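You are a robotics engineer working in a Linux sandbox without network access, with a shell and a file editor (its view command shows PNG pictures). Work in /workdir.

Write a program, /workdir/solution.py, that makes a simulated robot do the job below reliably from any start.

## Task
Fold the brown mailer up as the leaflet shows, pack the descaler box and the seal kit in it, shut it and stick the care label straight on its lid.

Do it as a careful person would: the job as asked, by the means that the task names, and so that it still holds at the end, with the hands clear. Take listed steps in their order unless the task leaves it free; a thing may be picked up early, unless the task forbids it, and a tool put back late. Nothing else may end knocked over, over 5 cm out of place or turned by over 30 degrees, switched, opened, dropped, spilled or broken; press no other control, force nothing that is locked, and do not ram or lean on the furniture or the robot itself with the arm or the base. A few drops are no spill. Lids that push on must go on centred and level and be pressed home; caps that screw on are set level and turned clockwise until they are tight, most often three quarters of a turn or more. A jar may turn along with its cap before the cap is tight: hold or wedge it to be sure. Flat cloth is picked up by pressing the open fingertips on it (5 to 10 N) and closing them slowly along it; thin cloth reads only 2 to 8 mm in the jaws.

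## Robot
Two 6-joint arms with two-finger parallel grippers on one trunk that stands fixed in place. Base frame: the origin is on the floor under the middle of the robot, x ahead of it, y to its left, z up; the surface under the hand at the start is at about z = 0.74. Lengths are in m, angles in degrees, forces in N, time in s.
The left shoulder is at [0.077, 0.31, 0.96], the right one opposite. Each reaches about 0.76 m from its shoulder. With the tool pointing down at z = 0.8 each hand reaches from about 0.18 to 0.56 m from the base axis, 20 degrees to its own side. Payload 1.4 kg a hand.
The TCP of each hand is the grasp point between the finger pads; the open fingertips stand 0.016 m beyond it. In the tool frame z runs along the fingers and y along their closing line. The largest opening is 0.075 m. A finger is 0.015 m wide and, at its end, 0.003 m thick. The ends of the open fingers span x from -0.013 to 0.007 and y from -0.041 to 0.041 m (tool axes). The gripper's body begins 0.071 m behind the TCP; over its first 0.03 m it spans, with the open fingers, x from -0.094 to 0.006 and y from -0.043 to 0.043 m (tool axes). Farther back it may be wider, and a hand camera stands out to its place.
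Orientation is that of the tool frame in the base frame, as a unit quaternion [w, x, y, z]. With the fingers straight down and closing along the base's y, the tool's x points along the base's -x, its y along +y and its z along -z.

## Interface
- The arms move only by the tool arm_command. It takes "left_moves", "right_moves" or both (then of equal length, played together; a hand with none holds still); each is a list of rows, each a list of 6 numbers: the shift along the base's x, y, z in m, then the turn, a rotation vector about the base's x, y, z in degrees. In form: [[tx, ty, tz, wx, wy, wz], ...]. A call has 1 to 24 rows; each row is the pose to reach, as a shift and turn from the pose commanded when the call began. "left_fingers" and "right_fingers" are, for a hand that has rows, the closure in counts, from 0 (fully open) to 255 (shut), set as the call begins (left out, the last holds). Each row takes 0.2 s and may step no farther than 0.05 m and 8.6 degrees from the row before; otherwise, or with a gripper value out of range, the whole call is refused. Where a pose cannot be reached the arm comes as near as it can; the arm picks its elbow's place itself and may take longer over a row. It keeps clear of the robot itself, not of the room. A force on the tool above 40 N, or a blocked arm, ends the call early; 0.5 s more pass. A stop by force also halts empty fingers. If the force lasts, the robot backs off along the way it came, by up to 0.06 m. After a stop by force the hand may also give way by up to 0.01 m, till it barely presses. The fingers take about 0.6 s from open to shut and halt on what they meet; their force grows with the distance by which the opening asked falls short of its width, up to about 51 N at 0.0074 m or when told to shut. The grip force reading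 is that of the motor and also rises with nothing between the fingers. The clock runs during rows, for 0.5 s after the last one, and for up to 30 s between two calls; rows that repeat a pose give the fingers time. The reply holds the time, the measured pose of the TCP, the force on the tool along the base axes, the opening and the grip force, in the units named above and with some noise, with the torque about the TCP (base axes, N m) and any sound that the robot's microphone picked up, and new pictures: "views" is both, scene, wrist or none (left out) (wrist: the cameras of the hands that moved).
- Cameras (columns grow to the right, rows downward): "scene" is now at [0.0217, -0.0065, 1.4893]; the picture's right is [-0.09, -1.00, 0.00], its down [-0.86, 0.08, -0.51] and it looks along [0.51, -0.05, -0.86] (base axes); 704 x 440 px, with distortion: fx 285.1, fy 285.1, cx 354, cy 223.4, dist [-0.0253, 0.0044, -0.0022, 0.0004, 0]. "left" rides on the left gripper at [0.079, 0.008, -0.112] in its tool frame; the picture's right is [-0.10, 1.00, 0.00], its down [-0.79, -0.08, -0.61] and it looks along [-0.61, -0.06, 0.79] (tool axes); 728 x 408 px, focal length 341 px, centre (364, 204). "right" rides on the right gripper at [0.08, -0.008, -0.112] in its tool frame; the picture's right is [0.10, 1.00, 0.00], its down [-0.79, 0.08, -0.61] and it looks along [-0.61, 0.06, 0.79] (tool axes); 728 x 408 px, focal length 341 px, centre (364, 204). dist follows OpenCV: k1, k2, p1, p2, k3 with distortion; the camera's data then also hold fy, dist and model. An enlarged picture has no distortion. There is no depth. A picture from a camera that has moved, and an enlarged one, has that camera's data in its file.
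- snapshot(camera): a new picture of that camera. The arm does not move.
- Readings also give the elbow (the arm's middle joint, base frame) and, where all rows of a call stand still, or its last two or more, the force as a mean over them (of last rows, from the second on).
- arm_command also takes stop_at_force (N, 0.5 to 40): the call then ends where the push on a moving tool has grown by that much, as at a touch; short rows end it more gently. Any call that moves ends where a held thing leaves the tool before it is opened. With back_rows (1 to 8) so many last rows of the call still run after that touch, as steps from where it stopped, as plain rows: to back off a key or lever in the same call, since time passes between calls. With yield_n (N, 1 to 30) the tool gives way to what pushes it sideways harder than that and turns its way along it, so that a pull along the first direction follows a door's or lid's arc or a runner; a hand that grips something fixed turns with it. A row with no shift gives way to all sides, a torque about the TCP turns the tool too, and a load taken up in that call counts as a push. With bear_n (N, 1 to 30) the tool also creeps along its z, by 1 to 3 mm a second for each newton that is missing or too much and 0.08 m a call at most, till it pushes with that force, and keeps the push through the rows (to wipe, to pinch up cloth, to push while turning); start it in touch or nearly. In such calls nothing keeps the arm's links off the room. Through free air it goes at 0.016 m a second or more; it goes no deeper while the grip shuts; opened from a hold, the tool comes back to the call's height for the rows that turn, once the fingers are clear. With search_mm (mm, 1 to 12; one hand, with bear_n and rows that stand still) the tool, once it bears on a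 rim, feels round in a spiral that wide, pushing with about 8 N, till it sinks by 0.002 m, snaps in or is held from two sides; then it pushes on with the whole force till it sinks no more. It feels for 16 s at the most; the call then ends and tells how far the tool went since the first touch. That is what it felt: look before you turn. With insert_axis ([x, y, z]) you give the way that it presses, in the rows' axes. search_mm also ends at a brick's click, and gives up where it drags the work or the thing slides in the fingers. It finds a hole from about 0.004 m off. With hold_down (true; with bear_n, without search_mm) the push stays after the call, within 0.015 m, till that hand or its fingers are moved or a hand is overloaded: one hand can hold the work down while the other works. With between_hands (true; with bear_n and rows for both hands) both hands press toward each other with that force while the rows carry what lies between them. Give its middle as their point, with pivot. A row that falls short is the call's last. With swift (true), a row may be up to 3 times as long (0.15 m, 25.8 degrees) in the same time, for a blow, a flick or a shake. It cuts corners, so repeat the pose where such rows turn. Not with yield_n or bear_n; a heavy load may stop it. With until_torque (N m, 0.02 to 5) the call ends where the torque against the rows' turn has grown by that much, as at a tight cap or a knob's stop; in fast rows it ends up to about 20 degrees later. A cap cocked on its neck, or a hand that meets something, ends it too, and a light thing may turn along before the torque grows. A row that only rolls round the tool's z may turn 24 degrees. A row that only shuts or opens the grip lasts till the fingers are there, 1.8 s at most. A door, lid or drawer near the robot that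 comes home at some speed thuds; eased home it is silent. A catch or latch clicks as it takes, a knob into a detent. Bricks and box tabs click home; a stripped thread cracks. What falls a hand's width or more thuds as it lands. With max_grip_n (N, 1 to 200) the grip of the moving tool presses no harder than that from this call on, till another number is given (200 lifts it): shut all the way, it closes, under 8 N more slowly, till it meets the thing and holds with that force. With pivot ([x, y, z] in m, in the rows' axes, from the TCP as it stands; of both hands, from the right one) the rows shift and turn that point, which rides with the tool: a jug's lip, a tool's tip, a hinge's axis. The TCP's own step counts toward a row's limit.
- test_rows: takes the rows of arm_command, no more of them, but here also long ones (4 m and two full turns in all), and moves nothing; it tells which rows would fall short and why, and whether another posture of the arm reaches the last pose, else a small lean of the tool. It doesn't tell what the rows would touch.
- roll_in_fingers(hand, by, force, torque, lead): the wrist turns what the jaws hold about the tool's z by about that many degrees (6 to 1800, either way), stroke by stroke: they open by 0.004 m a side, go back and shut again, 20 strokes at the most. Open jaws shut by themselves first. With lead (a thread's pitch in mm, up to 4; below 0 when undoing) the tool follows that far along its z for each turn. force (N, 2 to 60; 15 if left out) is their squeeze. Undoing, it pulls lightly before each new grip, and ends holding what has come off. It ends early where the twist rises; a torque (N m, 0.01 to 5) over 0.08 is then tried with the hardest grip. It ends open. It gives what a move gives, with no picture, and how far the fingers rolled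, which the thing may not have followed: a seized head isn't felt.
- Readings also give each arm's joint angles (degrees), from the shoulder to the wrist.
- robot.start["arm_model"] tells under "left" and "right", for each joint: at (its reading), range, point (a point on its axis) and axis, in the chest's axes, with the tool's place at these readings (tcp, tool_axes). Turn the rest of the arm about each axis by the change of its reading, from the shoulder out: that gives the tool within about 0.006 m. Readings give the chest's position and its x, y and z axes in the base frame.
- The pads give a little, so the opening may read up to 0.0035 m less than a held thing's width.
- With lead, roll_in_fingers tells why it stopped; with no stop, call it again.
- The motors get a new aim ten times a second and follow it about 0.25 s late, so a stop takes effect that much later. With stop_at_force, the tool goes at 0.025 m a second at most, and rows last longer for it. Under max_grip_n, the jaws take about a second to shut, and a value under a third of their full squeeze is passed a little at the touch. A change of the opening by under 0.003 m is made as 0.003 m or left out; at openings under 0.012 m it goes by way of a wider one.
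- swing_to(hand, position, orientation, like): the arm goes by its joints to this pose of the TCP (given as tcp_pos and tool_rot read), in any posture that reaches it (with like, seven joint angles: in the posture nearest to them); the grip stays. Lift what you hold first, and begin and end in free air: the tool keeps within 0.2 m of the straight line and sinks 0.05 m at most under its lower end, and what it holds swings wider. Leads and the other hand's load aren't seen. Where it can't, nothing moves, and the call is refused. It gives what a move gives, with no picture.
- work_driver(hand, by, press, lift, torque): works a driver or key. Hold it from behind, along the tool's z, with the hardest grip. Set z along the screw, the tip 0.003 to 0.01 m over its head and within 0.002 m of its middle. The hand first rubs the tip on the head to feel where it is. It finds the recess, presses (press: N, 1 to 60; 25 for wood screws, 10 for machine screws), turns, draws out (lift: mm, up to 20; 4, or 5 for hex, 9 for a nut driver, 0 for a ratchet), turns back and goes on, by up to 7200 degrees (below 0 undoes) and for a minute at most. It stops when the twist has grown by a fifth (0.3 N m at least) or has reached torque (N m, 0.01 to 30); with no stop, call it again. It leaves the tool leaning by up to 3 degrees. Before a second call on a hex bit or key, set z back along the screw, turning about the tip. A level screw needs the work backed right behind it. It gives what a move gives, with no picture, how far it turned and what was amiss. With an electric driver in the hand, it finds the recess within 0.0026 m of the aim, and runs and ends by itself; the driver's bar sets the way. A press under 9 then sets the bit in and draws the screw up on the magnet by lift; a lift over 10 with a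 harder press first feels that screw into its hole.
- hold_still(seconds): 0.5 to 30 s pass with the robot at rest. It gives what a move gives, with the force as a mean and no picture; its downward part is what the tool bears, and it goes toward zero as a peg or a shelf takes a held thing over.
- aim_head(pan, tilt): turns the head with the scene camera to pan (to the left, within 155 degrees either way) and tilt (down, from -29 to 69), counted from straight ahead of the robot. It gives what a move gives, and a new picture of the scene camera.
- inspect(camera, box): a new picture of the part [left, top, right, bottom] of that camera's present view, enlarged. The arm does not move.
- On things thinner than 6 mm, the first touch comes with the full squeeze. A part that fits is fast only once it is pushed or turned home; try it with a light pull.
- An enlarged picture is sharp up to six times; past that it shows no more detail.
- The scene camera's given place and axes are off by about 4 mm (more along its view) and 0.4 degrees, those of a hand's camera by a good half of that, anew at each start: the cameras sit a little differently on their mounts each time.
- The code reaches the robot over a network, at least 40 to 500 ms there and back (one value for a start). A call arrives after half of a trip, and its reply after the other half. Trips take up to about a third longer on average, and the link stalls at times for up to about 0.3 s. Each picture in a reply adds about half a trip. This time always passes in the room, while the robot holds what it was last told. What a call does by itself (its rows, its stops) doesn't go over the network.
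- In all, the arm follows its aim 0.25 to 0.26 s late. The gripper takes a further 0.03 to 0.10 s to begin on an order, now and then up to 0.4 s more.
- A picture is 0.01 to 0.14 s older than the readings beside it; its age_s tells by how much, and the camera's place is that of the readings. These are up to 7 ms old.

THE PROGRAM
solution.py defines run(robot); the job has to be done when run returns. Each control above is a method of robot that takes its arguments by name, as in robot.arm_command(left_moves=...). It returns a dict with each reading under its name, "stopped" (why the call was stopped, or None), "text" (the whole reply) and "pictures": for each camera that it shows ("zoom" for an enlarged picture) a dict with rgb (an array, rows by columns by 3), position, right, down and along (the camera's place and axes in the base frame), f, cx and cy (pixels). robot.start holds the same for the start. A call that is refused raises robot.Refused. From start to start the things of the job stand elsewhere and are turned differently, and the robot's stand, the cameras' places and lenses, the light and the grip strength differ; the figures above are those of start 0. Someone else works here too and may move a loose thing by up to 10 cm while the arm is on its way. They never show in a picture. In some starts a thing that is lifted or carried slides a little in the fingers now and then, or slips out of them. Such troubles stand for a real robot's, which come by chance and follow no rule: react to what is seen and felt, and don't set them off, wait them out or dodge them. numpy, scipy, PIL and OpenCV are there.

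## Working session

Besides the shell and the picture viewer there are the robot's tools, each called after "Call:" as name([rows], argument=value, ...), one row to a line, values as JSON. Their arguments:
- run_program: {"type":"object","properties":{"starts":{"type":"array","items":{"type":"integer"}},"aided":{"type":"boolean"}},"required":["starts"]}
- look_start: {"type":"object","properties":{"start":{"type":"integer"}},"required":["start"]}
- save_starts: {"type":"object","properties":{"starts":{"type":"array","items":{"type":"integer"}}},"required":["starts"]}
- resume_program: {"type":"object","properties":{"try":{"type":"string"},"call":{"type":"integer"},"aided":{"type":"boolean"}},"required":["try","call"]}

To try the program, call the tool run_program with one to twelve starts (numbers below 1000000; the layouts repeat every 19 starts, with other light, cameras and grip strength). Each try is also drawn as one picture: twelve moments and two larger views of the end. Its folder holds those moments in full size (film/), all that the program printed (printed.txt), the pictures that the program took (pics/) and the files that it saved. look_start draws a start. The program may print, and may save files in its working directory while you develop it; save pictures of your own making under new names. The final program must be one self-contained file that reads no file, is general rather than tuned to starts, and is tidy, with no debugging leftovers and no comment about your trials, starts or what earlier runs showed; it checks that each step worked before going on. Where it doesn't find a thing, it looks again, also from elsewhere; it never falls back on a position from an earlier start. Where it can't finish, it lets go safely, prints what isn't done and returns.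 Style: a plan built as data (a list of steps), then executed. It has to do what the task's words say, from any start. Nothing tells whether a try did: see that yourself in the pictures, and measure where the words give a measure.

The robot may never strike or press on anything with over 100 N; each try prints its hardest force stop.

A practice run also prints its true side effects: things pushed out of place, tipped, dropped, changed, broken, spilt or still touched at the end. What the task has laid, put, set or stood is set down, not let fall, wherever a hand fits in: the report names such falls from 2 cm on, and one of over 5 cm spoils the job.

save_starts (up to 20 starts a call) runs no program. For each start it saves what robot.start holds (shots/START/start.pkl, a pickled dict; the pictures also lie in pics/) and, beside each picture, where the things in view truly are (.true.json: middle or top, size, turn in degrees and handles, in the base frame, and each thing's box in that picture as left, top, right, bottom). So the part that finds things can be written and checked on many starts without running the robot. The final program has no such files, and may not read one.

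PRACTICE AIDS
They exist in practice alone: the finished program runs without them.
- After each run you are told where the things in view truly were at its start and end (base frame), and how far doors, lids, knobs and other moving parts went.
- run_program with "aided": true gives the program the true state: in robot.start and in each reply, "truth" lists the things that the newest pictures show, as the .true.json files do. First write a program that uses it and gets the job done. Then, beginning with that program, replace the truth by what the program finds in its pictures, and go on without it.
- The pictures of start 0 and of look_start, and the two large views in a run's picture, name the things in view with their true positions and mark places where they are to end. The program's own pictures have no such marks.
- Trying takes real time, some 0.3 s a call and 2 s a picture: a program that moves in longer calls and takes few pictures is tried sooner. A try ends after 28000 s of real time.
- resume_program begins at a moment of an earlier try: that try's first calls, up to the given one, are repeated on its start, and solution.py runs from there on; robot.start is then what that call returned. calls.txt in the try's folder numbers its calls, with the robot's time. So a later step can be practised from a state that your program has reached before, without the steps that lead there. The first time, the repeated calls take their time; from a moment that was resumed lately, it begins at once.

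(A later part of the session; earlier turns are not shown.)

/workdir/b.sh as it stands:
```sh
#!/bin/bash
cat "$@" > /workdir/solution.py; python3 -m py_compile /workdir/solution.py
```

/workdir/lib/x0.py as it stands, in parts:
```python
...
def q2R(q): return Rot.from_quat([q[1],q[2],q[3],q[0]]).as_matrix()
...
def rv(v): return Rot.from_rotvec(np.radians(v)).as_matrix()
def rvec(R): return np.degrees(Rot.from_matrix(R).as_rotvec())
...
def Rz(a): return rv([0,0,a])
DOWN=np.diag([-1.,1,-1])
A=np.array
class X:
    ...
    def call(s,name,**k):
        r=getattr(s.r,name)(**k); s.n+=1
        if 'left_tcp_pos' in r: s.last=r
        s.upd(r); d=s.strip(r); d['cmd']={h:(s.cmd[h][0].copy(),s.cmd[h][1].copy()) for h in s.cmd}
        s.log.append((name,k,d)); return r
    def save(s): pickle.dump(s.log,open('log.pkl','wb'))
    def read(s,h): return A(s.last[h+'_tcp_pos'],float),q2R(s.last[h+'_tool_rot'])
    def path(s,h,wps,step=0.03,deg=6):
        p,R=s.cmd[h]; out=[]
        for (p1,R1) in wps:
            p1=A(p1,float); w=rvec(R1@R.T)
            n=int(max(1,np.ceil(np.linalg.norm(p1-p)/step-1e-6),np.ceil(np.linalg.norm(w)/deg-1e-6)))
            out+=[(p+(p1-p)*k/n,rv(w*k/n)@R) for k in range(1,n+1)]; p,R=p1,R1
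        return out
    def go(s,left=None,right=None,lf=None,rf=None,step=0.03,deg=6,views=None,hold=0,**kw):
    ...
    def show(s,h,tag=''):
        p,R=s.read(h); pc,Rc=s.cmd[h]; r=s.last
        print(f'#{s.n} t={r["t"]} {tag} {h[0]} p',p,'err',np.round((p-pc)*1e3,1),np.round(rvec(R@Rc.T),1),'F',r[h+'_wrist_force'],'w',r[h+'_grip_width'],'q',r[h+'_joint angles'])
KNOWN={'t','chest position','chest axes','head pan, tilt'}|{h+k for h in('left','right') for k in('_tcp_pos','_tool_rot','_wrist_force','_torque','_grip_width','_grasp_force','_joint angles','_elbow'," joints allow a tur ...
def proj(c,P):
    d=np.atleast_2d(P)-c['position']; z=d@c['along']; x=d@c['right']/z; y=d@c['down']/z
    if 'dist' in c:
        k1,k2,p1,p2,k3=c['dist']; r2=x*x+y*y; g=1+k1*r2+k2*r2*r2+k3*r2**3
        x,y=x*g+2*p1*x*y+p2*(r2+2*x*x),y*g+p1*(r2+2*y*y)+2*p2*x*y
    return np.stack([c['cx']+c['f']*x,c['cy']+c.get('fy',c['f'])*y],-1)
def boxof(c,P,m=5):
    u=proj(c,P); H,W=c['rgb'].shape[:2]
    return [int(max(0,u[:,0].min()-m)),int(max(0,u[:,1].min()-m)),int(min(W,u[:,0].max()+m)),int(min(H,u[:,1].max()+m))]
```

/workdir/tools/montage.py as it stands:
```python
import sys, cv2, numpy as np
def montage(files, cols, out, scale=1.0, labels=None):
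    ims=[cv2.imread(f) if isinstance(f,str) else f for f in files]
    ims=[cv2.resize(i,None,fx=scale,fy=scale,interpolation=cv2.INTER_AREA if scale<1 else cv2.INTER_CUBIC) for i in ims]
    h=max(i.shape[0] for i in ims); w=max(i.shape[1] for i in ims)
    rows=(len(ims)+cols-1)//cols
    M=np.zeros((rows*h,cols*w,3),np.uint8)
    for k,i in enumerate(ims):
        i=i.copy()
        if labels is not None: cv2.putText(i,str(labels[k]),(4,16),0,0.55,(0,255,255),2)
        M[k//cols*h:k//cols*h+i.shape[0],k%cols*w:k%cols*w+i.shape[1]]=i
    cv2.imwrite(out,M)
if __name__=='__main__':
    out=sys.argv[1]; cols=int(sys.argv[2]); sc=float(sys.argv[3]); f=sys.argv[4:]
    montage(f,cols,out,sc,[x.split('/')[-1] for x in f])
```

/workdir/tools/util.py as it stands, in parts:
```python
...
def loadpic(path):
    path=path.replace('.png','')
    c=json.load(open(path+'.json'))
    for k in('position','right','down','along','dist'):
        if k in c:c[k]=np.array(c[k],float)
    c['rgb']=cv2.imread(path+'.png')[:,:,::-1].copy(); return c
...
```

View /workdir/scratch/a.png

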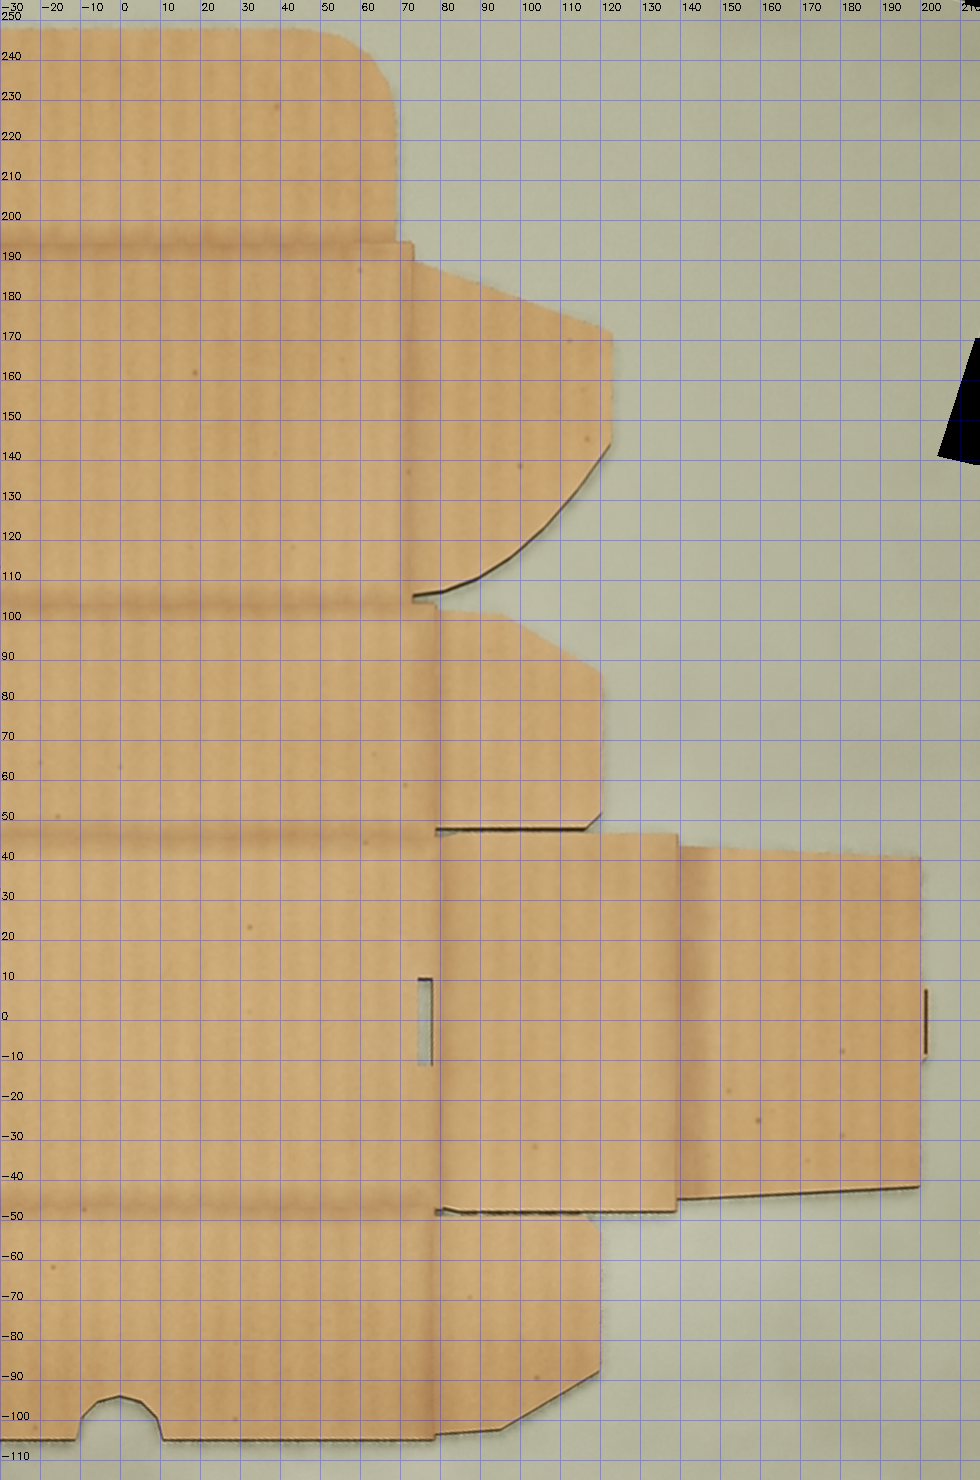

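```bash
cd /workdir; cat > lib/x1.py <<'E'
def mirror(P): return [(-a,b) for a,b in P]
EAR=[(78.4,47.8),(115.5,47.8),(119.8,52),(119.8,86.8),(95,101.4),(78.4,102.4)]
WING=[(72.8,106),(80,106.9),(89,110),(97.5,115.5),(106,123),(114,132.5),(122.5,144),(122.5,171.5),(72.8,189)]
TUCK=[(68.7,194),(68.7,225),(67,233.5),(62.3,240.6),(55,245.3),(46.7,247)]
NOTCH=[(10.3,-103.8),(9,-98.7),(5.2,-95),(0,-93.6),(-5.2,-95),(-9,-98.7),(-10.3,-103.8)]
# name: parent, pivot, axis, polygon
PAN={'base':(None,(0,0),(1,0),[(-80.6,-46),(80.6,-46),(80.6,46),(-80.6,46)]),
 'front':('base',(0,-46),(-1,0),[(-78.4,-46),(78.4,-46),(78.4,-103.8)]+NOTCH+[(-78.4,-103.8)]),
 'back':('base',(0,46),(1,0),[(-78.4,46),(78.4,46),(78.4,103.8),(-78.4,103.8)]),
 'lid':('back',(0,103.8),(1,0),[(-72.8,103.8),(72.8,103.8),(72.8,194),(-72.8,194)]),
 'tuck':('lid',(0,194),(1,0),TUCK+mirror(TUCK)[::-1])}
for sd,sg in(('R',1),('L',-1)):
    m=lambda P:[(sg*a,b) for a,b in P]
    PAN['fe'+sd]=('front',(sg*78.4,0),(0,-sg),m([(a,-b) for a,b in EAR]))
    PAN['be'+sd]=('back',(sg*78.4,0),(0,-sg),m(EAR))
    PAN['wing'+sd]=('lid',(sg*72.8,0),(0,-sg),m(WING))
    PAN['out'+sd]=('base',(sg*80.6,0),(0,-sg),m([(80.6,-46.8),(138.7,-46.8),(138.7,46.8),(80.6,46.8)]))
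    PAN['top'+sd]=('out'+sd,(sg*138.7,0),(0,-sg),m([(138.7,-43.7),(143.7,-43.5),(143.7,43.5),(138.7,43.7)]))
    PAN['in'+sd]=('top'+sd,(sg*143.7,0),(0,-sg),m([(143.7,-43.5),(199.6,-41),(199.6,41),(143.7,43.5)]))
TNAME={'front':'front wall','back':'back wall','lid':'lid','tuck':'tuck flap'}
for sd,w in(('R','right'),('L','left')):
    TNAME.update({'fe'+sd:w+' front ear','be'+sd:w+' back ear','wing'+sd:w+' lid wing','out'+sd:w+' outer wall','top'+sd:w+' wall top','in'+sd:w+' inner wall'})
def frames(ang):
    F={}
    for n,(par,pv,ax,_) in PAN.items():
        if par is None: F[n]=(np.eye(3),np.zeros(3)); continue
        R=rv(A([ax[0],ax[1],0.])*ang.get(n,0)); p=A([pv[0],pv[1],0])*1e-3; Rp,tp=F[par]
        F[n]=(Rp@R,Rp@(p-R@p)+tp)
    return F
def polys(ang):
    F=frames(ang); return {n:A([(a,b,0) for a,b in PAN[n][3]])*1e-3@F[n][0].T+F[n][1] for n in PAN}
def flat_outline():
    H=NOTCH[3::-1]+[(78.4,-103.8)]+[(a,-b) for a,b in EAR[:0:-1]]+[(115.5,-46.8),(138.7,-46.8),(138.7,-43.7),(199.6,-41),(199.6,41),(138.7,43.7),(138.7,46.8),(115.5,46.8)]+EAR[1:]+WING[1:]+[(72.8,194)]+TUCK
    return A([(a,b,0.7) for a,b in H+mirror(H)[:0:-1]])*1e-3
class Kin:
    def __init__(s,m,chest):
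        ix=[0,1,3,4,5,6]; s.ix=ix
        s.q0=A(m['at'])[ix]; s.pt=A(m['point'])[ix]+chest; ax=A(m['axis'],float)[ix]; s.ax=ax/np.linalg.norm(ax,axis=1)[:,None]
        s.lim=A(m['range'])[ix]; s.tcp=A(m['tcp'])+chest; U,_,V=np.linalg.svd(A(m['tool_axes']).T); s.R0=U@V
    def fk(s,q,full=False):
        R=np.eye(3); t=np.zeros(3); P=[]; W=[]
        Rs=Rot.from_rotvec(s.ax*np.radians(q-s.q0)[:,None]).as_matrix()
        for i in range(6):
            P.append(R@s.pt[i]+t); W.append(R@s.ax[i])
            t=t+R@(s.pt[i]-Rs[i]@s.pt[i]); R=R@Rs[i]
        p=R@s.tcp+t
        return (p,R@s.R0,A(P),A(W)) if full else (p,R@s.R0)
    def jac(s,q):
        p,R,P,W=s.fk(q,True); return np.vstack([np.cross(W,p-P).T,W.T])
    def ik(s,p,R,q=None,n=60):
        q=s.q0.copy() if q is None else A(q,float)
        for _ in range(n):
            p1,R1,P,W=s.fk(q,True); e=np.r_[p-p1,0.2*np.radians(rvec(R@R1.T))]
            if np.linalg.norm(e)<1e-5: break
            J=np.vstack([np.cross(W,p1-P).T,0.2*W.T]); d=np.degrees(J.T@np.linalg.solve(J@J.T+1e-4*np.eye(6),e))
            q=np.clip(q+d*min(1,20/np.abs(d).max()),s.lim[:,0],s.lim[:,1])
        return q,np.linalg.norm(e)
E
cat >> tools/util.py <<'E'
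exec(open('/workdir/lib/x1.py').read())
from scipy.optimize import least_squares
from scipy.ndimage import map_coordinates
def cardness(rgb):
    f=cv2.GaussianBlur(rgb.astype(np.float32),(0,0),0.7)+8
    return np.log(f[...,0]/f[...,1])*0.6+np.log(f[...,0]/f[...,2])*0.4, f.mean(2)
def samples(P,step=0.003):
    S=[];T=[]
    for a,b in zip(P,np.roll(P,-1,0)):
        L=np.linalg.norm(b-a)
        if L<0.006: continue
        n=max(1,int(L/step))
        for k in range(n): S.append(a+(b-a)*(k+.5)/n); T.append((b-a)/L)
    return A(S),A(T)
def fitcam(c,o,Rm,ranges=(40,25,12,6,4,3),dbg=None):
    S,T=samples(flat_outline()); S=S@Rm.T+o; T=T@Rm.T; N=np.cross(T,[0,0,1])
    cn,br=cardness(c['rgb']); H,W=cn.shape
    def cam(x):
        d=dict(c); R=rv(x[3:]); d['position']=c['position']+x[:3]*1e-3
        for k in('right','down','along'): d[k]=R@c[k]
        return d
    x=np.zeros(6)
    for rg in ranges:
        d=cam(x); u=proj(d,S); t=proj(d,S+T*1e-3)-u; t/=np.linalg.norm(t,axis=1)[:,None]; n=np.c_[t[:,1],-t[:,0]]
        n*=np.sign(((proj(d,S+N*1e-3)-u)*n).sum(1))[:,None]
        k=np.arange(-rg-3,rg+3.1,0.5); Q=u[:,None]+n[:,None]*k[None,:,None]-0.5
        v=map_coordinates(cn,[Q[...,1],Q[...,0]],order=1,cval=np.nan); b=map_coordinates(br,[Q[...,1],Q[...,0]],order=1,cval=np.nan)
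        g=v[:,:-8]-v[:,8:]; g[(np.minimum(b[:,:-8],b[:,8:])<70)|~np.isfinite(g)]=0
        i=g.argmax(1); gm=g.max(1); ok=(gm>0.12)&((S-d['position'])@d['along']>0.02)
        wg=np.clip(g-0.6*gm[:,None],0,None)*(np.abs(np.arange(g.shape[1])[None]-i[:,None])<8); off=(wg*k[4:-4]).sum(1)/(wg.sum(1)+1e-9)
        tg=u+n*off[:,None]
        if ok.sum()<30: return None
        f=lambda x:np.r_[((proj(cam(x),S[ok])-tg[ok])*n[ok]).sum(1),x[:3]/20,x[3:]/4]
        r=least_squares(f,x,loss='cauchy',f_scale=max(0.5,rg/6)); x=r.x
    res=r.fun[:-6]
    if dbg:
        im=c['rgb'][:,:,::-1].copy()
        for p in proj(cam(x),S): cv2.circle(im,(int(p[0]),int(p[1])),1,(255,0,0),-1)
        for p in proj(c,S): cv2.circle(im,(int(p[0]),int(p[1])),1,(0,0,255),-1)
        cv2.imwrite(dbg,im)
    cov=np.linalg.inv(r.jac.T@r.jac)
    return x,int((np.abs(res)<1).sum()),float(np.median(np.abs(res))),np.sqrt(np.diag(cov))
def truepose(things):
    T={t['name']:t for t in things}; m=T['brown mailer']; a=[];b=[];P=polys({})
    return A(m['centre'])*[1,1,0]+[0,0,0.7408],Rz(m['yaw'])
E
python3 - <<'E'
import sys; sys.path.insert(0,'tools')
from util import *
np.set_printoptions(precision=1)
for i in range(19):
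    s=pickle.load(open(f'shots/{i}/start.pkl','rb'))
    o,Rm=truepose(json.load(open(f'shots/{i}/pics/000_scene.true.json'))['things'])
    for h in('left','right'):
        c=s['pictures'][h]; r=fitcam(c,o,Rm,dbg=f'scratch/f_{i}_{h}.png')
        if r is None or r[1]<120: continue
        x=r[0]; tcp=A(s[h+'_tcp_pos']); e=(c['position']+x[:3]*1e-3+rv(x[3:])@(tcp-c['position'])-tcp)*1e3
        print(i,h,'cam',x,'tcp err',e,r[1],round(r[2],2),r[3])
E
```

```text
0 left cam [ 5.1  1.   1.  -0.1  0.9 -1.5] tcp err [ 3.2 -1.2 -0.2] 217 0.16 [1.7 1.4 1.7 0.2 0.2 0.1]
0 right cam [-3.9  3.5 -4.8 -1.6 -2.3  0.5] tcp err [ 0.4  1.1 -1.7] 299 0.14 [0.8 1.2 0.6 0.1 0.1 0.1]
1 left cam [-0.4  0.  -9.5 -0.1 -2.   1.1] tcp err [ 3.7  1.4 -6.6] 198 0.12 [1.7 2.3 2.8 0.2 0.2 0.1]
1 right cam [-7.   7.2 -3.9  0.1 -1.6 -1.1] tcp err [-3.8  5.9 -1.7] 409 0.13 [0.6 1.  0.7 0.1 0.1 0.1]
2 left cam [-13.7 -12.2 -11.2  -2.   -3.4   3.6] tcp err [ -6.6 -11.2  -6.3] 411 0.15 [0.7 0.9 0.9 0.1 0.1 0.1]
2 right cam [-4.  -1.5 -5.  -1.4 -1.9  2.6] tcp err [-0.6 -0.4 -2.4] 302 0.13 [0.6 1.2 0.8 0.2 0.1 0.1]
3 left cam [10.6  5.7 -0.4  2.1  2.8 -1.4] tcp err [ 4.8  7.9 -4.7] 357 0.12 [0.9 1.3 0.9 0.1 0.1 0.1]
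3 right cam [ 2.  -1.3 -0.2  1.7  0.3 -0.9] tcp err [ 1.6  0.9 -0.3] 382 0.17 [0.6 1.  0.9 0.1 0.1 0.1]
4 left cam [-2.1 -2.  -7.8  1.  -3.4 -3.7] tcp err [ 3.8 -5.6 -3. ] 204 0.18 [1.1 1.  1.3 0.2 0.1 0.1]
4 right cam [-7.3 11.3 -6.6  0.  -3.6 -2.4] tcp err [-0.3  7.9 -1.4] 333 0.14 [0.8 1.5 0.9 0.2 0.1 0.1]
5 left cam [-5.4 -2.3 -4.6 -0.9 -0.9  0.7] tcp err [-3.6 -3.  -3.2] 380 0.14 [0.8 0.9 1.  0.1 0.1 0.1]
5 right cam [-4.2  4.9 -9.5  0.8 -3.6  0.9] tcp err [ 2.7  7.6 -4.2] 360 0.18 [0.5 1.  0.8 0.1 0.1 0.1]
6 left cam [-1.6  3.8 -4.9 -1.8 -1.  -1.2] tcp err [ 0.1 -1.4 -3.2] 369 0.13 [0.7 1.3 1.1 0.2 0.1 0.1]
6 right cam [-5.9 -1.3 -1.4  2.  -1.7 -0.3] tcp err [-2.5  2.2  1.4] 372 0.17 [0.5 0.9 0.8 0.1 0.1 0.1]
7 right cam [-4.5 -2.8  1.4  1.5  0.9 -1. ] tcp err [-6.  -1.2  0.4] 270 0.13 [1.1 2.2 0.9 0.2 0.1 0.2]
8 left cam [ 3.9  0.4 -2.4  0.4  1.3  0.7] tcp err [ 1.3  2.1 -4.3] 304 0.14 [1.  1.1 0.9 0.1 0.1 0.1]
8 right cam [ 1.9  4.6 -1.  -4.5  0.3  0.1] tcp err [ 1.3 -3.9 -1.7] 337 0.15 [0.6 0.9 0.6 0.1 0.1 0.1]
9 left cam [ 1.9 10.4 -0.2 -0.4  0.4 -5.3] tcp err [ 0.1  2.4 -0.6] 290 0.15 [0.9 0.6 0.7 0.1 0.1 0. ]
9 right cam [ 5.9 -4.1 -3.7 -4.7 -0.6  3.8] tcp err [ 6.5 -8.  -3.6] 346 0.16 [0.8 1.1 0.8 0.1 0.1 0.1]
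10 left cam [ 0.6 -3.5 -8.2  4.  -1.2 -3.4] tcp err [ 2.6 -0.5 -7. ] 315 0.12 [0.7 1.1 0.8 0.1 0.1 0.1]
10 right cam [-1.8 -4.1 -6.  -0.5 -0.5  3.1] tcp err [-1.4 -0.7 -5.3] 384 0.13 [0.6 1.2 0.6 0.1 0.1 0.1]
11 left cam [ 1.5  1.2 -1.  -2.1  1.  -0.9] tcp err [-0.6 -4.  -2. ] 226 0.17 [0.8 0.9 1.4 0.2 0.1 0.1]
11 right cam [ 1.7 -2.3  2.4 -3.6  0.7  0.5] tcp err [ 0.2 -8.6  1.1] 291 0.15 [0.6 1.2 0.8 0.2 0.1 0.1]
12 left cam [ -5.2   6.5 -10.6  -3.9  -4.5  -0.8] tcp err [ 3.2 -2.  -3.4] 225 0.12 [1.7 2.4 3.  0.1 0.2 0.1]
12 right cam [ 4.2 10.3  5.  -3.3  1.7 -4.5] tcp err [ 1.1 -2.2  2.6] 351 0.15 [0.8 1.2 1.1 0.1 0.1 0.1]
13 left cam [-4.4 -7.2 -6.5  1.1 -0.7  2.5] tcp err [-2.8 -1.4 -5.6] 277 0.13 [1.  1.4 1.1 0.2 0.1 0.1]
13 right cam [ -8.1   2.6 -10.8   1.3  -3.9   0.9] tcp err [-0.9  6.4 -5. ] 330 0.15 [0.9 1.7 0.8 0.2 0.1 0.1]
14 left cam [ 1.1 -6.3 -1.6  0.5  0.8  0.2] tcp err [-0.5 -5.  -2.8] 169 0.16 [3.1 4.1 2.4 0.5 0.4 0.2]
14 right cam [ 4.  -1.4 -1.2 -1.4  0.6  2.5] tcp err [ 2.4 -0.7 -2.3] 316 0.16 [0.7 0.9 0.8 0.1 0.1 0.1]
15 left cam [12.8  7.5  3.   2.6  4.4 -0.9] tcp err [ 3.9 11.5 -3.4] 237 0.15 [1.  0.6 0.9 0.1 0.2 0.1]
15 right cam [ 3.9  2.1 -3.  -0.2  0.8 -1.7] tcp err [ 2.5 -0.6 -4.2] 346 0.13 [0.5 1.  0.5 0.1 0.1 0.1]
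16 left cam [ 1.9 -7.  -1.  -0.1 -0.8  1.6] tcp err [ 3.7 -4.9  0.2] 267 0.14 [0.8 0.6 1.1 0.1 0.2 0.1]
16 right cam [ 1.7  6.9  2.7  0.5  1.1 -4.2] tcp err [-0.1  2.   1.2] 324 0.17 [0.6 1.1 0.8 0.1 0.1 0.1]
17 left cam [ 1.3  5.  -1.8 -0.5 -0.5 -1.6] tcp err [ 1.9  1.9 -1.1] 385 0.14 [0.9 0.9 0.6 0.1 0.1 0.1]
17 right cam [-2.4 -1.8 -3.6 -0.7 -0.7  2.6] tcp err [-1.5  0.5 -2.8] 392 0.14 [0.5 0.7 0.8 0.1 0.1 0.1]
18 left cam [ 1.  -2.4 -1.5  0.1  0.9  1.1] tcp err [-0.5 -0.6 -2.7] 312 0.18 [1.  1.2 1.1 0.2 0.1 0.1]
18 right cam [-6.6 -1.5 -2.5  1.9 -1.7  1.8] tcp err [-3.7  4.6  0.3] 293 0.16 [0.6 1.  1.  0.2 0.1 0.1]
```

```bash
cd /workdir; sed -i "s/'_joint angles','_elbow',/'_joint angles','_elbow','_mean force',/" lib/x0.py; cat > exp/e2.py <<'E'
def run(robot):
    x=X(robot); t0=time.time(); rng=np.random.default_rng(1)
    K={h:Kin(robot.start['arm_model'][h],A(robot.start['chest position'])) for h in('left','right')}
    try:
        m=x.truth['brown mailer']; c=A(m['centre']); Rm=Rz(m['yaw'])
        park={'left':([0.25,0.40,0.96],DOWN),'right':([0.25,-0.40,0.96],DOWN)}
        x.go(left=[park['left']],right=[park['right']])
        r=x.call('aim_head',pan=float(np.degrees(np.arctan2(c[1],c[0]))),tilt=62); sc=r['pictures']['scene']
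        W=lambda *P:[c+Rm@A([p[0],p[1],0]) for p in P]
        x.call('inspect',camera='scene',box=boxof(sc,W((-.21,-.11),(.21,-.11),(-.21,.25),(.21,.25))))
        for h,sg in(('right',1),('left',-1)):
            n=0; q=A(x.last[h+'_joint angles'])[K[h].ix]
            while n<26:
                yaw=sg*rng.uniform(-60,130); R=rv([rng.uniform(-30,30)+sg*10,rng.uniform(-35,25),0])@Rz(yaw)@DOWN
                p=A([c[0]+rng.uniform(-.12,.12),c[1]+rng.uniform(-.14,.14),rng.uniform(.79,.88)])
                cam=p+R@A([.08,0,-.112]); al=R@A([-.3,0,.95]); hit=cam+al*(0.74-cam[2])/al[2]
                if al[2]>-0.55 or np.linalg.norm(hit[:2]-(c+Rm@A([0,.05,0]))[:2])>0.07: continue
                ok=True; qq=q
                for pp,RR in x.path(h,[(p,R)]):
                    qq,e=K[h].ik(pp,RR,qq)
                    if e>1e-4 or np.min(np.minimum(qq-K[h].lim[:,0],K[h].lim[:,1]-qq))<3: ok=False;break
                if not ok: continue
                x.go(**{h:[(p,R)]},views='wrist',deg=8,hold=1); x.show(h); q=qq; n+=1
            x.go(**{h:[(x.cmd[h][0]*[1,1,0]+[0,0,.92],DOWN),park[h]]})
        print(time.time()-t0)
    finally: x.save()
E
./b.sh lib/x0.py lib/x1.py exp/e2.py
```

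```text
(no output)
```

Call:
run_program(starts=[2,16], aided=true)

```text
start 2: the program ran to its end; ended at 159 s after 59 calls; force stops 0; side effects: none; picture: runs/004_start2/film.png
truly, at the start (base frame, m): brown mailer middle [0.33, -0.107, 0.741], turned -94.0 degrees; descaler box middle [0.275, 0.246, 0.757], turned -111.0 degrees; brown mailer inside top [0.334, -0.107, 0.742], turned -94.0 degrees; seal kit middle [0.355, 0.22, 0.757], turned -106.0 degrees; care label middle [0.321, -0.427, 0.815], turned -99.0 degrees; brown mailer right outer wall middle [0.323, -0.217, 0.741], turned to -0.0 degrees (shut 90.0, open 0.0); brown mailer right wall top middle [0.32, -0.248, 0.741], turned to -0.0 degrees (shut 90.0, open 0.0); brown mailer right back ear middle [0.396, -0.21, 0.741], turned to 0.0 degrees (shut 90.0, open 0.0); brown mailer right inner wall middle [0.318, -0.278, 0.741], turned to -0.0 degrees (shut 90.0, open 0.0); brown mailer right front ear middle [0.25, -0.2, 0.741], turned to -0.0 degrees (shut 90.0, open 0.0); brown mailer back wall middle [0.405, -0.112, 0.741], turned to -0.0 degrees (shut 90.0, open 0.0); brown mailer front wall middle [0.256, -0.102, 0.741], turned to 0.0 degrees (shut 90.0, open 0.0); brown mailer right lid wing middle [0.473, -0.211, 0.741], turned to 0.0 degrees (shut 90.0, open 0.0); brown mailer left front ear middle [0.264, -0.004, 0.741], turned to -0.0 degrees (shut 90.0, open 0.0); brown mailer left inner wall middle [0.342, 0.065, 0.741], turned to -0.0 degrees (shut 90.0, open 0.0); brown mailer left wall top middle [0.34, 0.034, 0.741], turned to -0.0 degrees (shut 90.0, open 0.0)
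truly, at the end (base frame, m): brown mailer middle [0.33, -0.107, 0.741], turned -94.0 degrees; descaler box middle [0.275, 0.246, 0.757], turned -111.0 degrees; brown mailer inside top [0.334, -0.107, 0.742], turned -94.0 degrees; seal kit middle [0.355, 0.22, 0.757], turned -106.0 degrees; care label middle [0.321, -0.427, 0.815], turned -99.0 degrees; brown mailer left outer wall middle [0.338, 0.003, 0.741], turned to -0.0 degrees (shut 90.0, open 0.0); brown mailer left wall top middle [0.34, 0.034, 0.741], turned to -0.0 degrees (shut 90.0, open 0.0); brown mailer left back ear middle [0.41, -0.014, 0.741], turned to 0.0 degrees (shut 90.0, open 0.0); brown mailer left front ear middle [0.264, -0.004, 0.741], turned to -0.0 degrees (shut 90.0, open 0.0); brown mailer left inner wall middle [0.342, 0.065, 0.741], turned to -0.0 degrees (shut 90.0, open 0.0); brown mailer back wall middle [0.405, -0.112, 0.741], turned to -0.0 degrees (shut 90.0, open 0.0); brown mailer front wall middle [0.256, -0.102, 0.741], turned to 0.0 degrees (shut 90.0, open 0.0); brown mailer left lid wing middle [0.486, -0.024, 0.741], turned to 0.0 degrees (shut 90.0, open 0.0); brown mailer lid middle [0.479, -0.117, 0.741], turned to -0.0 degrees (shut 90.0, open 0.0); label feeder middle [0.381, -0.437, 0.777], turned -99.0 degrees; brown mailer right back ear middle [0.396, -0.21, 0.741], turned to 0.0 degrees (shut 90.0, open 0.0)
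truly, parts that move: brown mailer right outer wall turns from 90 (shut) to 0 (open) degrees: -0 at the start, -0 to -0 on the way, -0 at the end; brown mailer right wall top turns from 90 (shut) to 0 (open) degrees: -0 at the start, -0 to -0 on the way, -0 at the end; brown mailer right back ear turns from 90 (shut) to 0 (open) degrees: 0 at the start, 0 to 0 on the way, 0 at the end; brown mailer right inner wall turns from 90 (shut) to 0 (open) degrees: -0 at the start, -0 to -0 on the way, -0 at the end; brown mailer right front ear turns from 90 (shut) to 0 (open) degrees: -0 at the start, -0 to -0 on the way, -0 at the end; brown mailer back wall turns from 90 (shut) to 0 (open) degrees: -0 at the start, -0 to -0 on the way, -0 at the end; brown mailer front wall turns from 90 (shut) to 0 (open) degrees: 0 at the start, 0 to 0 on the way, 0 at the end; brown mailer right lid wing turns from 90 (shut) to 0 (open) degrees: 0 at the start, 0 to 0 on the way, 0 at the end
82.0, 40.9, 95.6, 68.8]
#44 t=114.2  l p [0.4335 0.0067 0.8686] err [-0.4 -0.9  2.2] [ 0.2 -0.3  0.5] F [-0.5, -0.2, 0.5] w 0.075 q [32.1, 40.7, 0.0, 76.1, 45.8, 64.9, -31.7]
#45 t=116.4  l p [ 0.413  -0.0779  0.8585] err [ 0.8 -0.3  3.8] [-0.7 -0.1  0.3] F [-2.4, 1.4, -0.7] w 0.075 q [44.0, 59.7, 0.0, 42.1, 69.6, 67.7, -62.7]
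#46 t=118.1  l p [ 0.3732 -0.0736  0.8071] err [-1.3  2.9 -1.7] [ 0.3  0.5 -0.1] F [-1.0, 2.5, -0.7] w 0.075 q [55.2, 50.6, 0.0, 72.1, 44.4, 94.3, -45.6]
#47 t=119.6  l p [ 0.3748 -0.0787  0.8454] err [-0.3  0.4 -3. ] [ 0.4  0.1 -0.5] F [0.9, -1.5, 0.1] w 0.075 q [52.2, 39.5, 0.0, 83.5, 32.8, 86.9, -35.0]
#48 t=123.1  l p [ 0.3313 -0.0988  0.7934] err [1.9 0.2 2.6] [-0.2 -0.1  0.1] F [-0.4, 2.4, 0.3] w 0.075 q [61.0, 51.8, 0.0, 72.9, 48.3, 119.1, 74.4]
#49 t=126.0  l p [0.3293 0.0185 0.8427] err [ 1.9 -1.2 -0.9] [ 0.  -0.3  0.3] F [1.8, -1.9, -1.7] w 0.075 q [37.8, 16.8, 0.0, 124.2, 6.2, 67.3, -9.7]
#50 t=128.1  l p [ 0.3054 -0.0872  0.8494] err [ 0.5 -0.5  2.3] [-0.7  0.2  0.2] F [-0.9, 1.0, 1.1] w 0.075 q [58.0, 28.4, 0.0, 102.5, 19.3, 82.8, -33.5]
#51 t=132.8  l p [ 0.3714 -0.0591  0.8443] err [ 0.4 -0.7  1.9] [-0.1 -0.3 -0.3] F [-3.9, 3.7, -0.2] w 0.075 q [42.8, 53.3, 0.0, 58.6, 71.1, 87.1, 95.2]
  !! 52 None ["left hand out of reach, approached as far as the arm can: row 22 (row 22: the arm would meet the robot's body; short by 0.004 m and 5.0 degrees)"]
#52 t=138.0  l p [ 0.2772 -0.13    0.8454] err [7.2 2.7 0.3] [-1.3  0.1  6. ] F [0.9, -4.0, -0.8] w 0.075 q [74.6, 42.9, 0.0, 83.1, 34.9, 114.4, -42.2]
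#53 t=143.1  l p [ 0.3288 -0.0942  0.8731] err [ 2.3  2.4 -2.6] [-3.4  1.3  3.4] F [1.4, -2.6, 0.0] w 0.075 q [58.8, 27.6, 0.0, 99.3, 30.6, 113.1, 102.9]
#54 t=147.5  l p [ 0.2915 -0.0304  0.8565] err [ 4.2  3.5 -1.5] [-0.7  2.7  5.2] F [-1.0, 1.4, 0.1] w 0.075 q [63.0, 15.6, 0.0, 123.9, 4.6, 103.3, -24.9]
#55 t=149.4  l p [ 0.3928 -0.0819  0.8146] err [5.2 0.6 4.7] [0.9 1.4 4.7] F [0.0, -0.2, 0.7] w 0.075 q [48.9, 57.5, 0.0, 56.2, 53.1, 84.2, -21.9]
#56 t=152.7  l p [ 0.4127 -0.0494  0.8001] err [ 1.7  1.4 -1.5] [-2.2  1.3  4.2] F [0.1, -0.9, -0.3] w 0.075 q [45.9, 51.8, 0.0, 70.4, 45.9, 106.4, 60.9]
#57 t=155.2  l p [ 0.3802 -0.1037  0.8149] err [ 5.4  5.9 -4.1] [0.1 4.1 4.7] F [-3.3, 3.1, 0.3] w 0.075 q [48.4, 43.4, 0.0, 86.6, 18.9, 83.8, 14.7]
  !! 58 None ['left hand out of reach, approached as far as the arm can: row 7 (row 7: joint 4 at its end (1 is at the shoulder); short by 0.009 m and 5.0 degrees)']
59.604105949401855

start 16: the program ran to its end; ended at 158 s after 58 calls; force stops 0; side effects: none; picture: runs/004_start16/film.png
truly, at the start (base frame, m): brown mailer middle [0.381, -0.135, 0.741], turned -85.0 degrees; descaler box middle [0.416, 0.214, 0.757], turned -5.0 degrees; brown mailer inside top [0.385, -0.135, 0.742], turned -85.0 degrees; seal kit middle [0.419, 0.298, 0.757], turned 0.0 degrees; care label middle [0.503, -0.453, 0.815], turned -81.0 degrees; brown mailer right outer wall middle [0.391, -0.244, 0.741], turned to -0.0 degrees (shut 90.0, open 0.0); brown mailer right wall top middle [0.393, -0.276, 0.741], turned to -0.0 degrees (shut 90.0, open 0.0); brown mailer right front ear middle [0.317, -0.239, 0.741], turned to -0.0 degrees (shut 90.0, open 0.0); brown mailer right inner wall middle [0.396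, -0.306, 0.741], turned to -0.0 degrees (shut 90.0, open 0.0); brown mailer left inner wall middle [0.365, 0.036, 0.741], turned to -0.0 degrees (shut 90.0, open 0.0); brown mailer left wall top middle [0.368, 0.006, 0.741], turned to -0.0 degrees (shut 90.0, open 0.0); brown mailer right back ear middle [0.462, -0.226, 0.741], turned to 0.0 degrees (shut 90.0, open 0.0); brown mailer front wall middle [0.306, -0.142, 0.741], turned to 0.0 degrees (shut 90.0, open 0.0); brown mailer left outer wall middle [0.371, -0.025, 0.741], turned to -0.0 degrees (shut 90.0, open 0.0); brown mailer left front ear middle [0.299, -0.044, 0.741], turned to -0.0 degrees (shut 90.0, open 0.0); brown mailer back wall middle [0.455, -0.128, 0.741], turned to -0.0 degrees (shut 90.0, open 0.0)
truly, at the end (base frame, m): brown mailer middle [0.381, -0.135, 0.741], turned -85.0 degrees; descaler box middle [0.416, 0.214, 0.757], turned -5.0 degrees; brown mailer inside top [0.385, -0.135, 0.742], turned -85.0 degrees; seal kit middle [0.419, 0.298, 0.757], turned 0.0 degrees; care label middle [0.503, -0.453, 0.815], turned -81.0 degrees; brown mailer left inner wall middle [0.365, 0.036, 0.741], turned to -0.0 degrees (shut 90.0, open 0.0); brown mailer left wall top middle [0.368, 0.006, 0.741], turned to -0.0 degrees (shut 90.0, open 0.0); brown mailer left outer wall middle [0.371, -0.025, 0.741], turned to -0.0 degrees (shut 90.0, open 0.0); brown mailer left front ear middle [0.299, -0.044, 0.741], turned to -0.0 degrees (shut 90.0, open 0.0); brown mailer left back ear middle [0.445, -0.03, 0.741], turned to 0.0 degrees (shut 90.0, open 0.0); brown mailer left lid wing middle [0.521, -0.028, 0.741], turned to 0.0 degrees (shut 90.0, open 0.0); brown mailer front wall middle [0.306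, -0.142, 0.741], turned to 0.0 degrees (shut 90.0, open 0.0); brown mailer back wall middle [0.455, -0.128, 0.741], turned to -0.0 degrees (shut 90.0, open 0.0); brown mailer right inner wall middle [0.396, -0.306, 0.741], turned to -0.0 degrees (shut 90.0, open 0.0); brown mailer right front ear middle [0.317, -0.239, 0.741], turned to -0.0 degrees (shut 90.0, open 0.0); brown mailer lid middle [0.529, -0.121, 0.741], turned to -0.0 degrees (shut 90.0, open 0.0)
truly, parts that move: brown mailer right outer wall turns from 90 (shut) to 0 (open) degrees: -0 at the start, -0 to -0 on the way, -0 at the end; brown mailer right wall top turns from 90 (shut) to 0 (open) degrees: -0 at the start, -0 to -0 on the way, -0 at the end; brown mailer right front ear turns from 90 (shut) to 0 (open) degrees: -0 at the start, -0 to -0 on the way, -0 at the end; brown mailer right inner wall turns from 90 (shut) to 0 (open) degrees: -0 at the start, -0 to -0 on the way, -0 at the end; brown mailer left inner wall turns from 90 (shut) to 0 (open) degrees: -0 at the start, -0 to -0 on the way, -0 at the end; brown mailer left wall top turns from 90 (shut) to 0 (open) degrees: -0 at the start, -0 to -0 on the way, -0 at the end; brown mailer right back ear turns from 90 (shut) to 0 (open) degrees: 0 at the start, 0 to 0 on the way, 0 at the end; brown mailer front wall turns from 90 (shut) to 0 (open) degrees: 0 at the start, 0 to 0 on the way, 0 at the end
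08.2, 55.0]
#42 t=115.8  l p [ 0.4273 -0.1348  0.8143] err [ 1.5  2.8 -4.7] [0.4 0.4 0.6] F [5.2, -6.3, -1.1] w 0.0749 q [47.3, 54.8, 0.0, 65.9, 26.7, 83.6, 8.8]
#43 t=118.2  l p [ 0.3625 -0.0348  0.8695] err [ 0.4 -0.1 -3.2] [ 0.2  0.2 -0.1] F [2.3, -2.0, -1.1] w 0.0749 q [38.2, 21.2, 0.0, 117.8, 1.0, 74.8, 50.6]
#44 t=120.2  l p [ 0.3641 -0.0926  0.8217] err [-1.3 -0.6  2.5] [-0.8 -0.2  0.2] F [-1.0, 2.1, 0.3] w 0.0749 q [53.7, 35.2, 0.0, 101.4, 9.1, 105.2, 47.4]
#45 t=123.3  l p [ 0.441  -0.0491  0.8495] err [-1.   0.2  1.8] [-0.3 -0.1  0.3] F [-1.5, 0.9, 1.1] w 0.0749 q [33.5, 53.7, 0.0, 60.2, 49.2, 53.0, -33.4]
#46 t=125.2  l p [ 0.4242 -0.0396  0.8323] err [-0.5  1.2 -4.1] [ 0.2  0.5 -0.1] F [2.1, -1.6, -0.2] w 0.0749 q [36.3, 40.2, 0.0, 89.0, 20.9, 69.2, -2.0]
#47 t=127.9  l p [ 0.475  -0.144   0.7973] err [ 0.3 -0.5  3. ] [-0.6  0.1  0.1] F [-2.2, 2.1, -0.9] w 0.0749 q [49.3, 66.8, 0.0, 46.7, 36.7, 87.0, -51.0]
#48 t=130.2  l p [ 0.3212 -0.1281  0.8295] err [-0.4 -1.3 -3.8] [ 0.2  0.4 -0.3] F [0.6, -1.8, 0.3] w 0.0749 q [67.0, 48.2, 0.0, 74.5, 37.6, 107.7, -33.0]
#49 t=132.2  l p [ 0.4207 -0.0957  0.7977] err [ 2.6 -0.   3.5] [-0.3 -0.2  0.3] F [-0.5, 0.7, 0.0] w 0.0749 q [53.4, 49.2, 0.0, 81.9, 20.3, 96.8, -52.0]
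#50 t=135.9  l p [ 0.3966 -0.1343  0.8191] err [-1.2  1.  -5.2] [ 0.8  0.2 -0.2] F [0.1, -0.2, 0.1] w 0.0749 q [49.0, 53.3, 0.0, 66.2, 35.2, 89.7, 43.4]
#51 t=139.5  l p [ 0.3214 -0.1071  0.8161] err [-0.8  1.1 -4.2] [0.2 0.5 0.3] F [0.2, -0.6, -0.8] w 0.0749 q [65.3, 35.8, 0.0, 104.7, 3.8, 105.5, -33.1]
#52 t=143.6  l p [ 0.4121 -0.1199  0.8758] err [ 0.7 -0.9  3.5] [ 0.2 -0.4 -0.1] F [-1.2, 1.4, -0.1] w 0.0749 q [50.2, 45.1, 0.0, 68.5, 40.8, 104.5, 69.9]
#53 t=145.6  l p [ 0.3805 -0.1452  0.8486] err [-0.8 -0.7  4.2] [ 0.1 -0.5 -0.2] F [-0.3, -0.8, 0.3] w 0.0749 q [49.9, 58.7, 0.0, 48.1, 61.0, 90.6, 88.2]
#54 t=148.3  l p [ 0.4303 -0.121   0.801 ] err [-2.9 -1.1 -4.1] [0.2 0.3 0.1] F [1.4, -1.5, 0.6] w 0.0749 q [48.1, 61.2, 0.0, 54.0, 40.9, 94.9, 26.3]
#55 t=151.2  l p [ 0.3338 -0.1959  0.878 ] err [-0.   0.5  3.6] [-0.3  0.3 -0.1] F [0.0, 0.9, 0.4] w 0.0749 q [64.8, 66.4, 0.0, 26.5, 77.1, 116.6, 108.4]
#56 t=153.4  l p [ 0.3982 -0.0835  0.8502] err [ 0.9  1.8 -4.3] [0.5 0.1 0.3] F [1.3, -1.2, -0.1] w 0.0749 q [47.1, 32.5, 0.0, 100.5, 17.3, 100.3, 101.6]
  !! 57 None ['left hand out of reach, approached as far as the arm can: row 9 (row 9: joint 4 at its end (1 is at the shoulder); short by 0.004 m and 3.0 degrees)']
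59.830941677093506
```

```bash
cd /workdir; cat > tools/calib_study.py <<'E'
import sys; sys.path.insert(0,'tools')
from util import *
import glob
np.set_printoptions(precision=2)
out={}
for run in sys.argv[1:]:
    log=pickle.load(open(run+'/log.pkl','rb')); st=log[0][2]
    o,Rm=truepose(st['truth'])
    files=sorted(glob.glob(run+'/pics/*_left.json')+glob.glob(run+'/pics/*_right.json'))
    D={'left':[],'right':[]}
    for i,(n,k,r) in enumerate(log):
        if n!='arm_command':continue
        for h,p in r['pictures'].items():
            f=[f for f in files if f.endswith(h+'.json') and np.allclose(json.load(open(f))['position'],p['position'])][0]
            c=loadpic(f[:-5]); fit=fitcam(c,o,Rm)
            if fit is None or fit[1]<150: print('bad',f); continue
            D[h].append(dict(q=A(r[h+'_joint angles'])[[0,1,3,4,5,6]],qprev=A(log[i-1][2].get(h+'_joint angles',r[h+'_joint angles']))[[0,1,3,4,5,6]],p=A(r[h+'_tcp_pos']),R=q2R(r[h+'_tool_rot']),cp=c['position'],cR=A([c['right'],c['down'],c['along']]).T,x=fit[0],sd=fit[3],cmd=r['cmd'][h]))
    out[run]=(st,o,Rm,D)
pickle.dump(out,open('scratch/calib.pkl','wb'))
E
python3 tools/calib_study.py runs/004_start2 runs/004_start16
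cat > tools/calib_fit.py <<'E'
import sys; sys.path.insert(0,'tools')
from util import *
np.set_printoptions(precision=2)
out=pickle.load(open('scratch/calib.pkl','rb'))
def grav(K,q):
    p,R,P,W=K.fk(q,True)
    com=[(P[1]+P[2])/2,(P[2]+P[3])/2,(P[3]+P[4])/2,P[5],P[5]+R[:,2]*0.05]; m=[1.47,.98,.47,.4,.6]; first=[1,2,3,4,5]
    return A([sum(mm*np.cross(c-P[j],[0,0,-9.81])@W[j] for c,mm,f in zip(com,m,first) if f>=j) for j in range(6)])
for run,(st,o,Rm,D) in out.items():
  for h in D:
    K=Kin(st['arm_model'][h],A(st['chest position'])); d=D[h]
    print(run,h,len(d),'fk err',np.abs([K.fk(e['q'])[0]-e['p'] for e in d]).max(0)*1e3)
    for e in d:
        e['J']=K.jac(e['q']); e['g']=grav(K,e['q']); e['dir']=np.sign(e['q']-e['qprev'])
        R=rv(e['x'][3:]); e['te']=(e['cp']+e['x'][:3]*1e-3+R@(e['p']-e['cp'])-e['p'])*1e3
    print('  raw mean',np.mean([np.r_[e['te'],e['x'][3:]] for e in d],0),'sd',np.std([np.r_[e['te'],e['x'][3:]] for e in d],0))
    def cols(e,m):
        J=e['J']*np.r_[[1e3*np.pi/180]*3,1,1,1][:,None]; C=[J]
        r=(e['p']-e['cp'])*1e3*np.pi/180
        M=np.zeros((6,6)); M[:3,:3]=e['R']; M[3:,3:]=e['R']; M[:3,3:]=np.cross(e['R'].T,r).T; C.append(M)
        Wd=np.zeros((6,3)); Wd[0,0]=Wd[1,1]=1; Wd[5,2]=1; Wd[:3,2]=np.cross([0,0,1],e['p']-o)*1e3*np.pi/180; C.append(Wd)
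        pr=[3]*6+[2.5]*3+[.3]*3+[.3,.3,.3]
        if 'g' in m: C.append(J*e['g']); pr+=[.5]*6
        if 's' in m: C.append(J*np.tanh(e['g']/0.05)); pr+=[.5]*6
        if 'd' in m: C.append(J*e['dir']); pr+=[.5]*6
        if 'q' in m: C.append(J*np.sin(np.radians(e['q']))); C.append(J*np.cos(np.radians(e['q']))); pr+=[1]*12
        return np.hstack(C),A(pr)
    for m in ['','g','d','s','q','gd','gsdq']:
        w=A([1,1,1,4,4,4.]); M=np.vstack([cols(e,m)[0]*w[:,None] for e in d]); y=np.concatenate([np.r_[e['te'],e['x'][3:]]*w for e in d]); pr=cols(d[0],m)[1]
        b=np.linalg.solve(M.T@M+np.diag(0.5/pr**2),M.T@y); r=(y-M@b).reshape(-1,6)/w
        print('  ',m,'rms',np.sqrt((r**2).mean(0)), b if m in('gd',) else '')
E
python3 tools/calib_fit.py
```

```text
bad runs/004_start2/pics/015_right.json
bad runs/004_start16/pics/012_right.json
bad runs/004_start16/pics/043_left.json
bad runs/004_start16/pics/065_left.json
runs/004_start2 left 26 fk err [0.55 0.51 0.54]
  raw mean [-8.55 -7.17 -1.91 -2.75 -1.97  3.04] sd [2.55 1.63 3.22 1.06 0.8  0.3 ]
    rms [1.78 2.02 2.04 0.17 0.22 0.25] 
   g rms [1.44 1.76 1.65 0.25 0.34 0.25] 
   d rms [1.78 1.82 1.98 0.18 0.22 0.22] 
   s rms [1.71 1.99 2.09 0.14 0.24 0.25] 
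   q rms [1.2  1.34 1.74 0.17 0.28 0.26] 
   gd rms [1.42 1.56 1.59 0.26 0.31 0.21] [ 1.44 -2.99  2.54 -5.39  0.87  2.98 -0.63 -0.6   0.67  0.31  0.06 -0.03 -1.46  1.86  1.6   0.    0.11  0.33 -0.47  0.84  0.   -0.09 -0.21 -0.23 -0.08  0.06  0.03]
   gsdq rms [1.01 1.12 1.64 0.19 0.23 0.22] 
runs/004_start2 right 25 fk err [0.58 0.44 0.53]
  raw mean [ 0.26  1.31 -2.35 -1.58 -2.16  2.22] sd [2.23 1.5  1.74 0.51 0.42 0.42]
    rms [0.51 0.76 0.63 0.15 0.16 0.18] 
   g rms [0.45 0.73 0.55 0.15 0.12 0.18] 
   d rms [0.44 0.53 0.61 0.12 0.15 0.14] 
   s rms [0.52 0.77 0.66 0.12 0.11 0.18] 
   q rms [0.5  0.69 0.5  0.14 0.11 0.15] 
   gd rms [0.35 0.53 0.55 0.13 0.11 0.14] [ 1.33 -0.87  0.31 -1.5   1.89 -2.49  0.08 -1.05  2.49 -0.06  0.06  0.01 -0.28  0.01 -1.    0.    0.03  0.08  0.37  0.24 -0.   -0.11 -0.05 -0.03 -0.07 -0.05 -0.06]
   gsdq rms [0.34 0.51 0.51 0.12 0.1  0.1 ] 
runs/004_start16 left 24 fk err [0.61 0.53 0.6 ]
  raw mean [-0.37 -1.24 -1.21 -0.26 -0.07  1.19] sd [2.14 1.27 1.91 0.41 0.32 0.09]
    rms [0.96 0.81 1.59 0.16 0.13 0.11] 
   g rms [0.91 0.79 1.56 0.12 0.12 0.11] 
   d rms [0.82 0.7  1.54 0.15 0.12 0.12] 
   s rms [0.97 0.79 1.61 0.13 0.12 0.11] 
   q rms [0.96 0.75 1.56 0.12 0.11 0.11] 
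   gd rms [0.77 0.69 1.52 0.12 0.11 0.11] [ 0.15 -0.42  0.12 -0.85  0.41  1.26 -2.47 -1.04  0.03  0.09 -0.08  0.03 -0.44  0.58  0.14  0.    0.05  0.06  0.35  0.5   0.   -0.08 -0.02 -0.02  0.02 -0.07  0.01]
   gsdq rms [0.71 0.65 1.51 0.12 0.11 0.1 ] 
runs/004_start16 right 25 fk err [0.71 0.46 0.49]
  raw mean [-0.16 -2.8   0.64  0.85  1.9  -3.68] sd [2.94 2.62 2.42 0.5  0.78 0.36]
    rms [1.04 1.14 0.65 0.12 0.19 0.17] 
   g rms [0.76 1.12 0.72 0.12 0.12 0.17] 
   d rms [0.86 0.75 0.61 0.09 0.16 0.11] 
   s rms [0.8  1.09 0.77 0.1  0.1  0.17] 
   q rms [0.61 0.91 0.66 0.11 0.11 0.17] 
   gd rms [0.61 0.78 0.65 0.1  0.1  0.11] [-1.23  0.32 -0.76  1.12 -0.77  3.47 -0.46  3.21 -0.36  0.19 -0.12 -0.06  0.53  0.17  0.59  0.   -0.02  0.13  0.51 -0.15 -0.   -0.16 -0.06 -0.02 -0.08 -0.08 -0.09]
   gsdq rms [0.37 0.65 0.63 0.09 0.09 0.12] 
```

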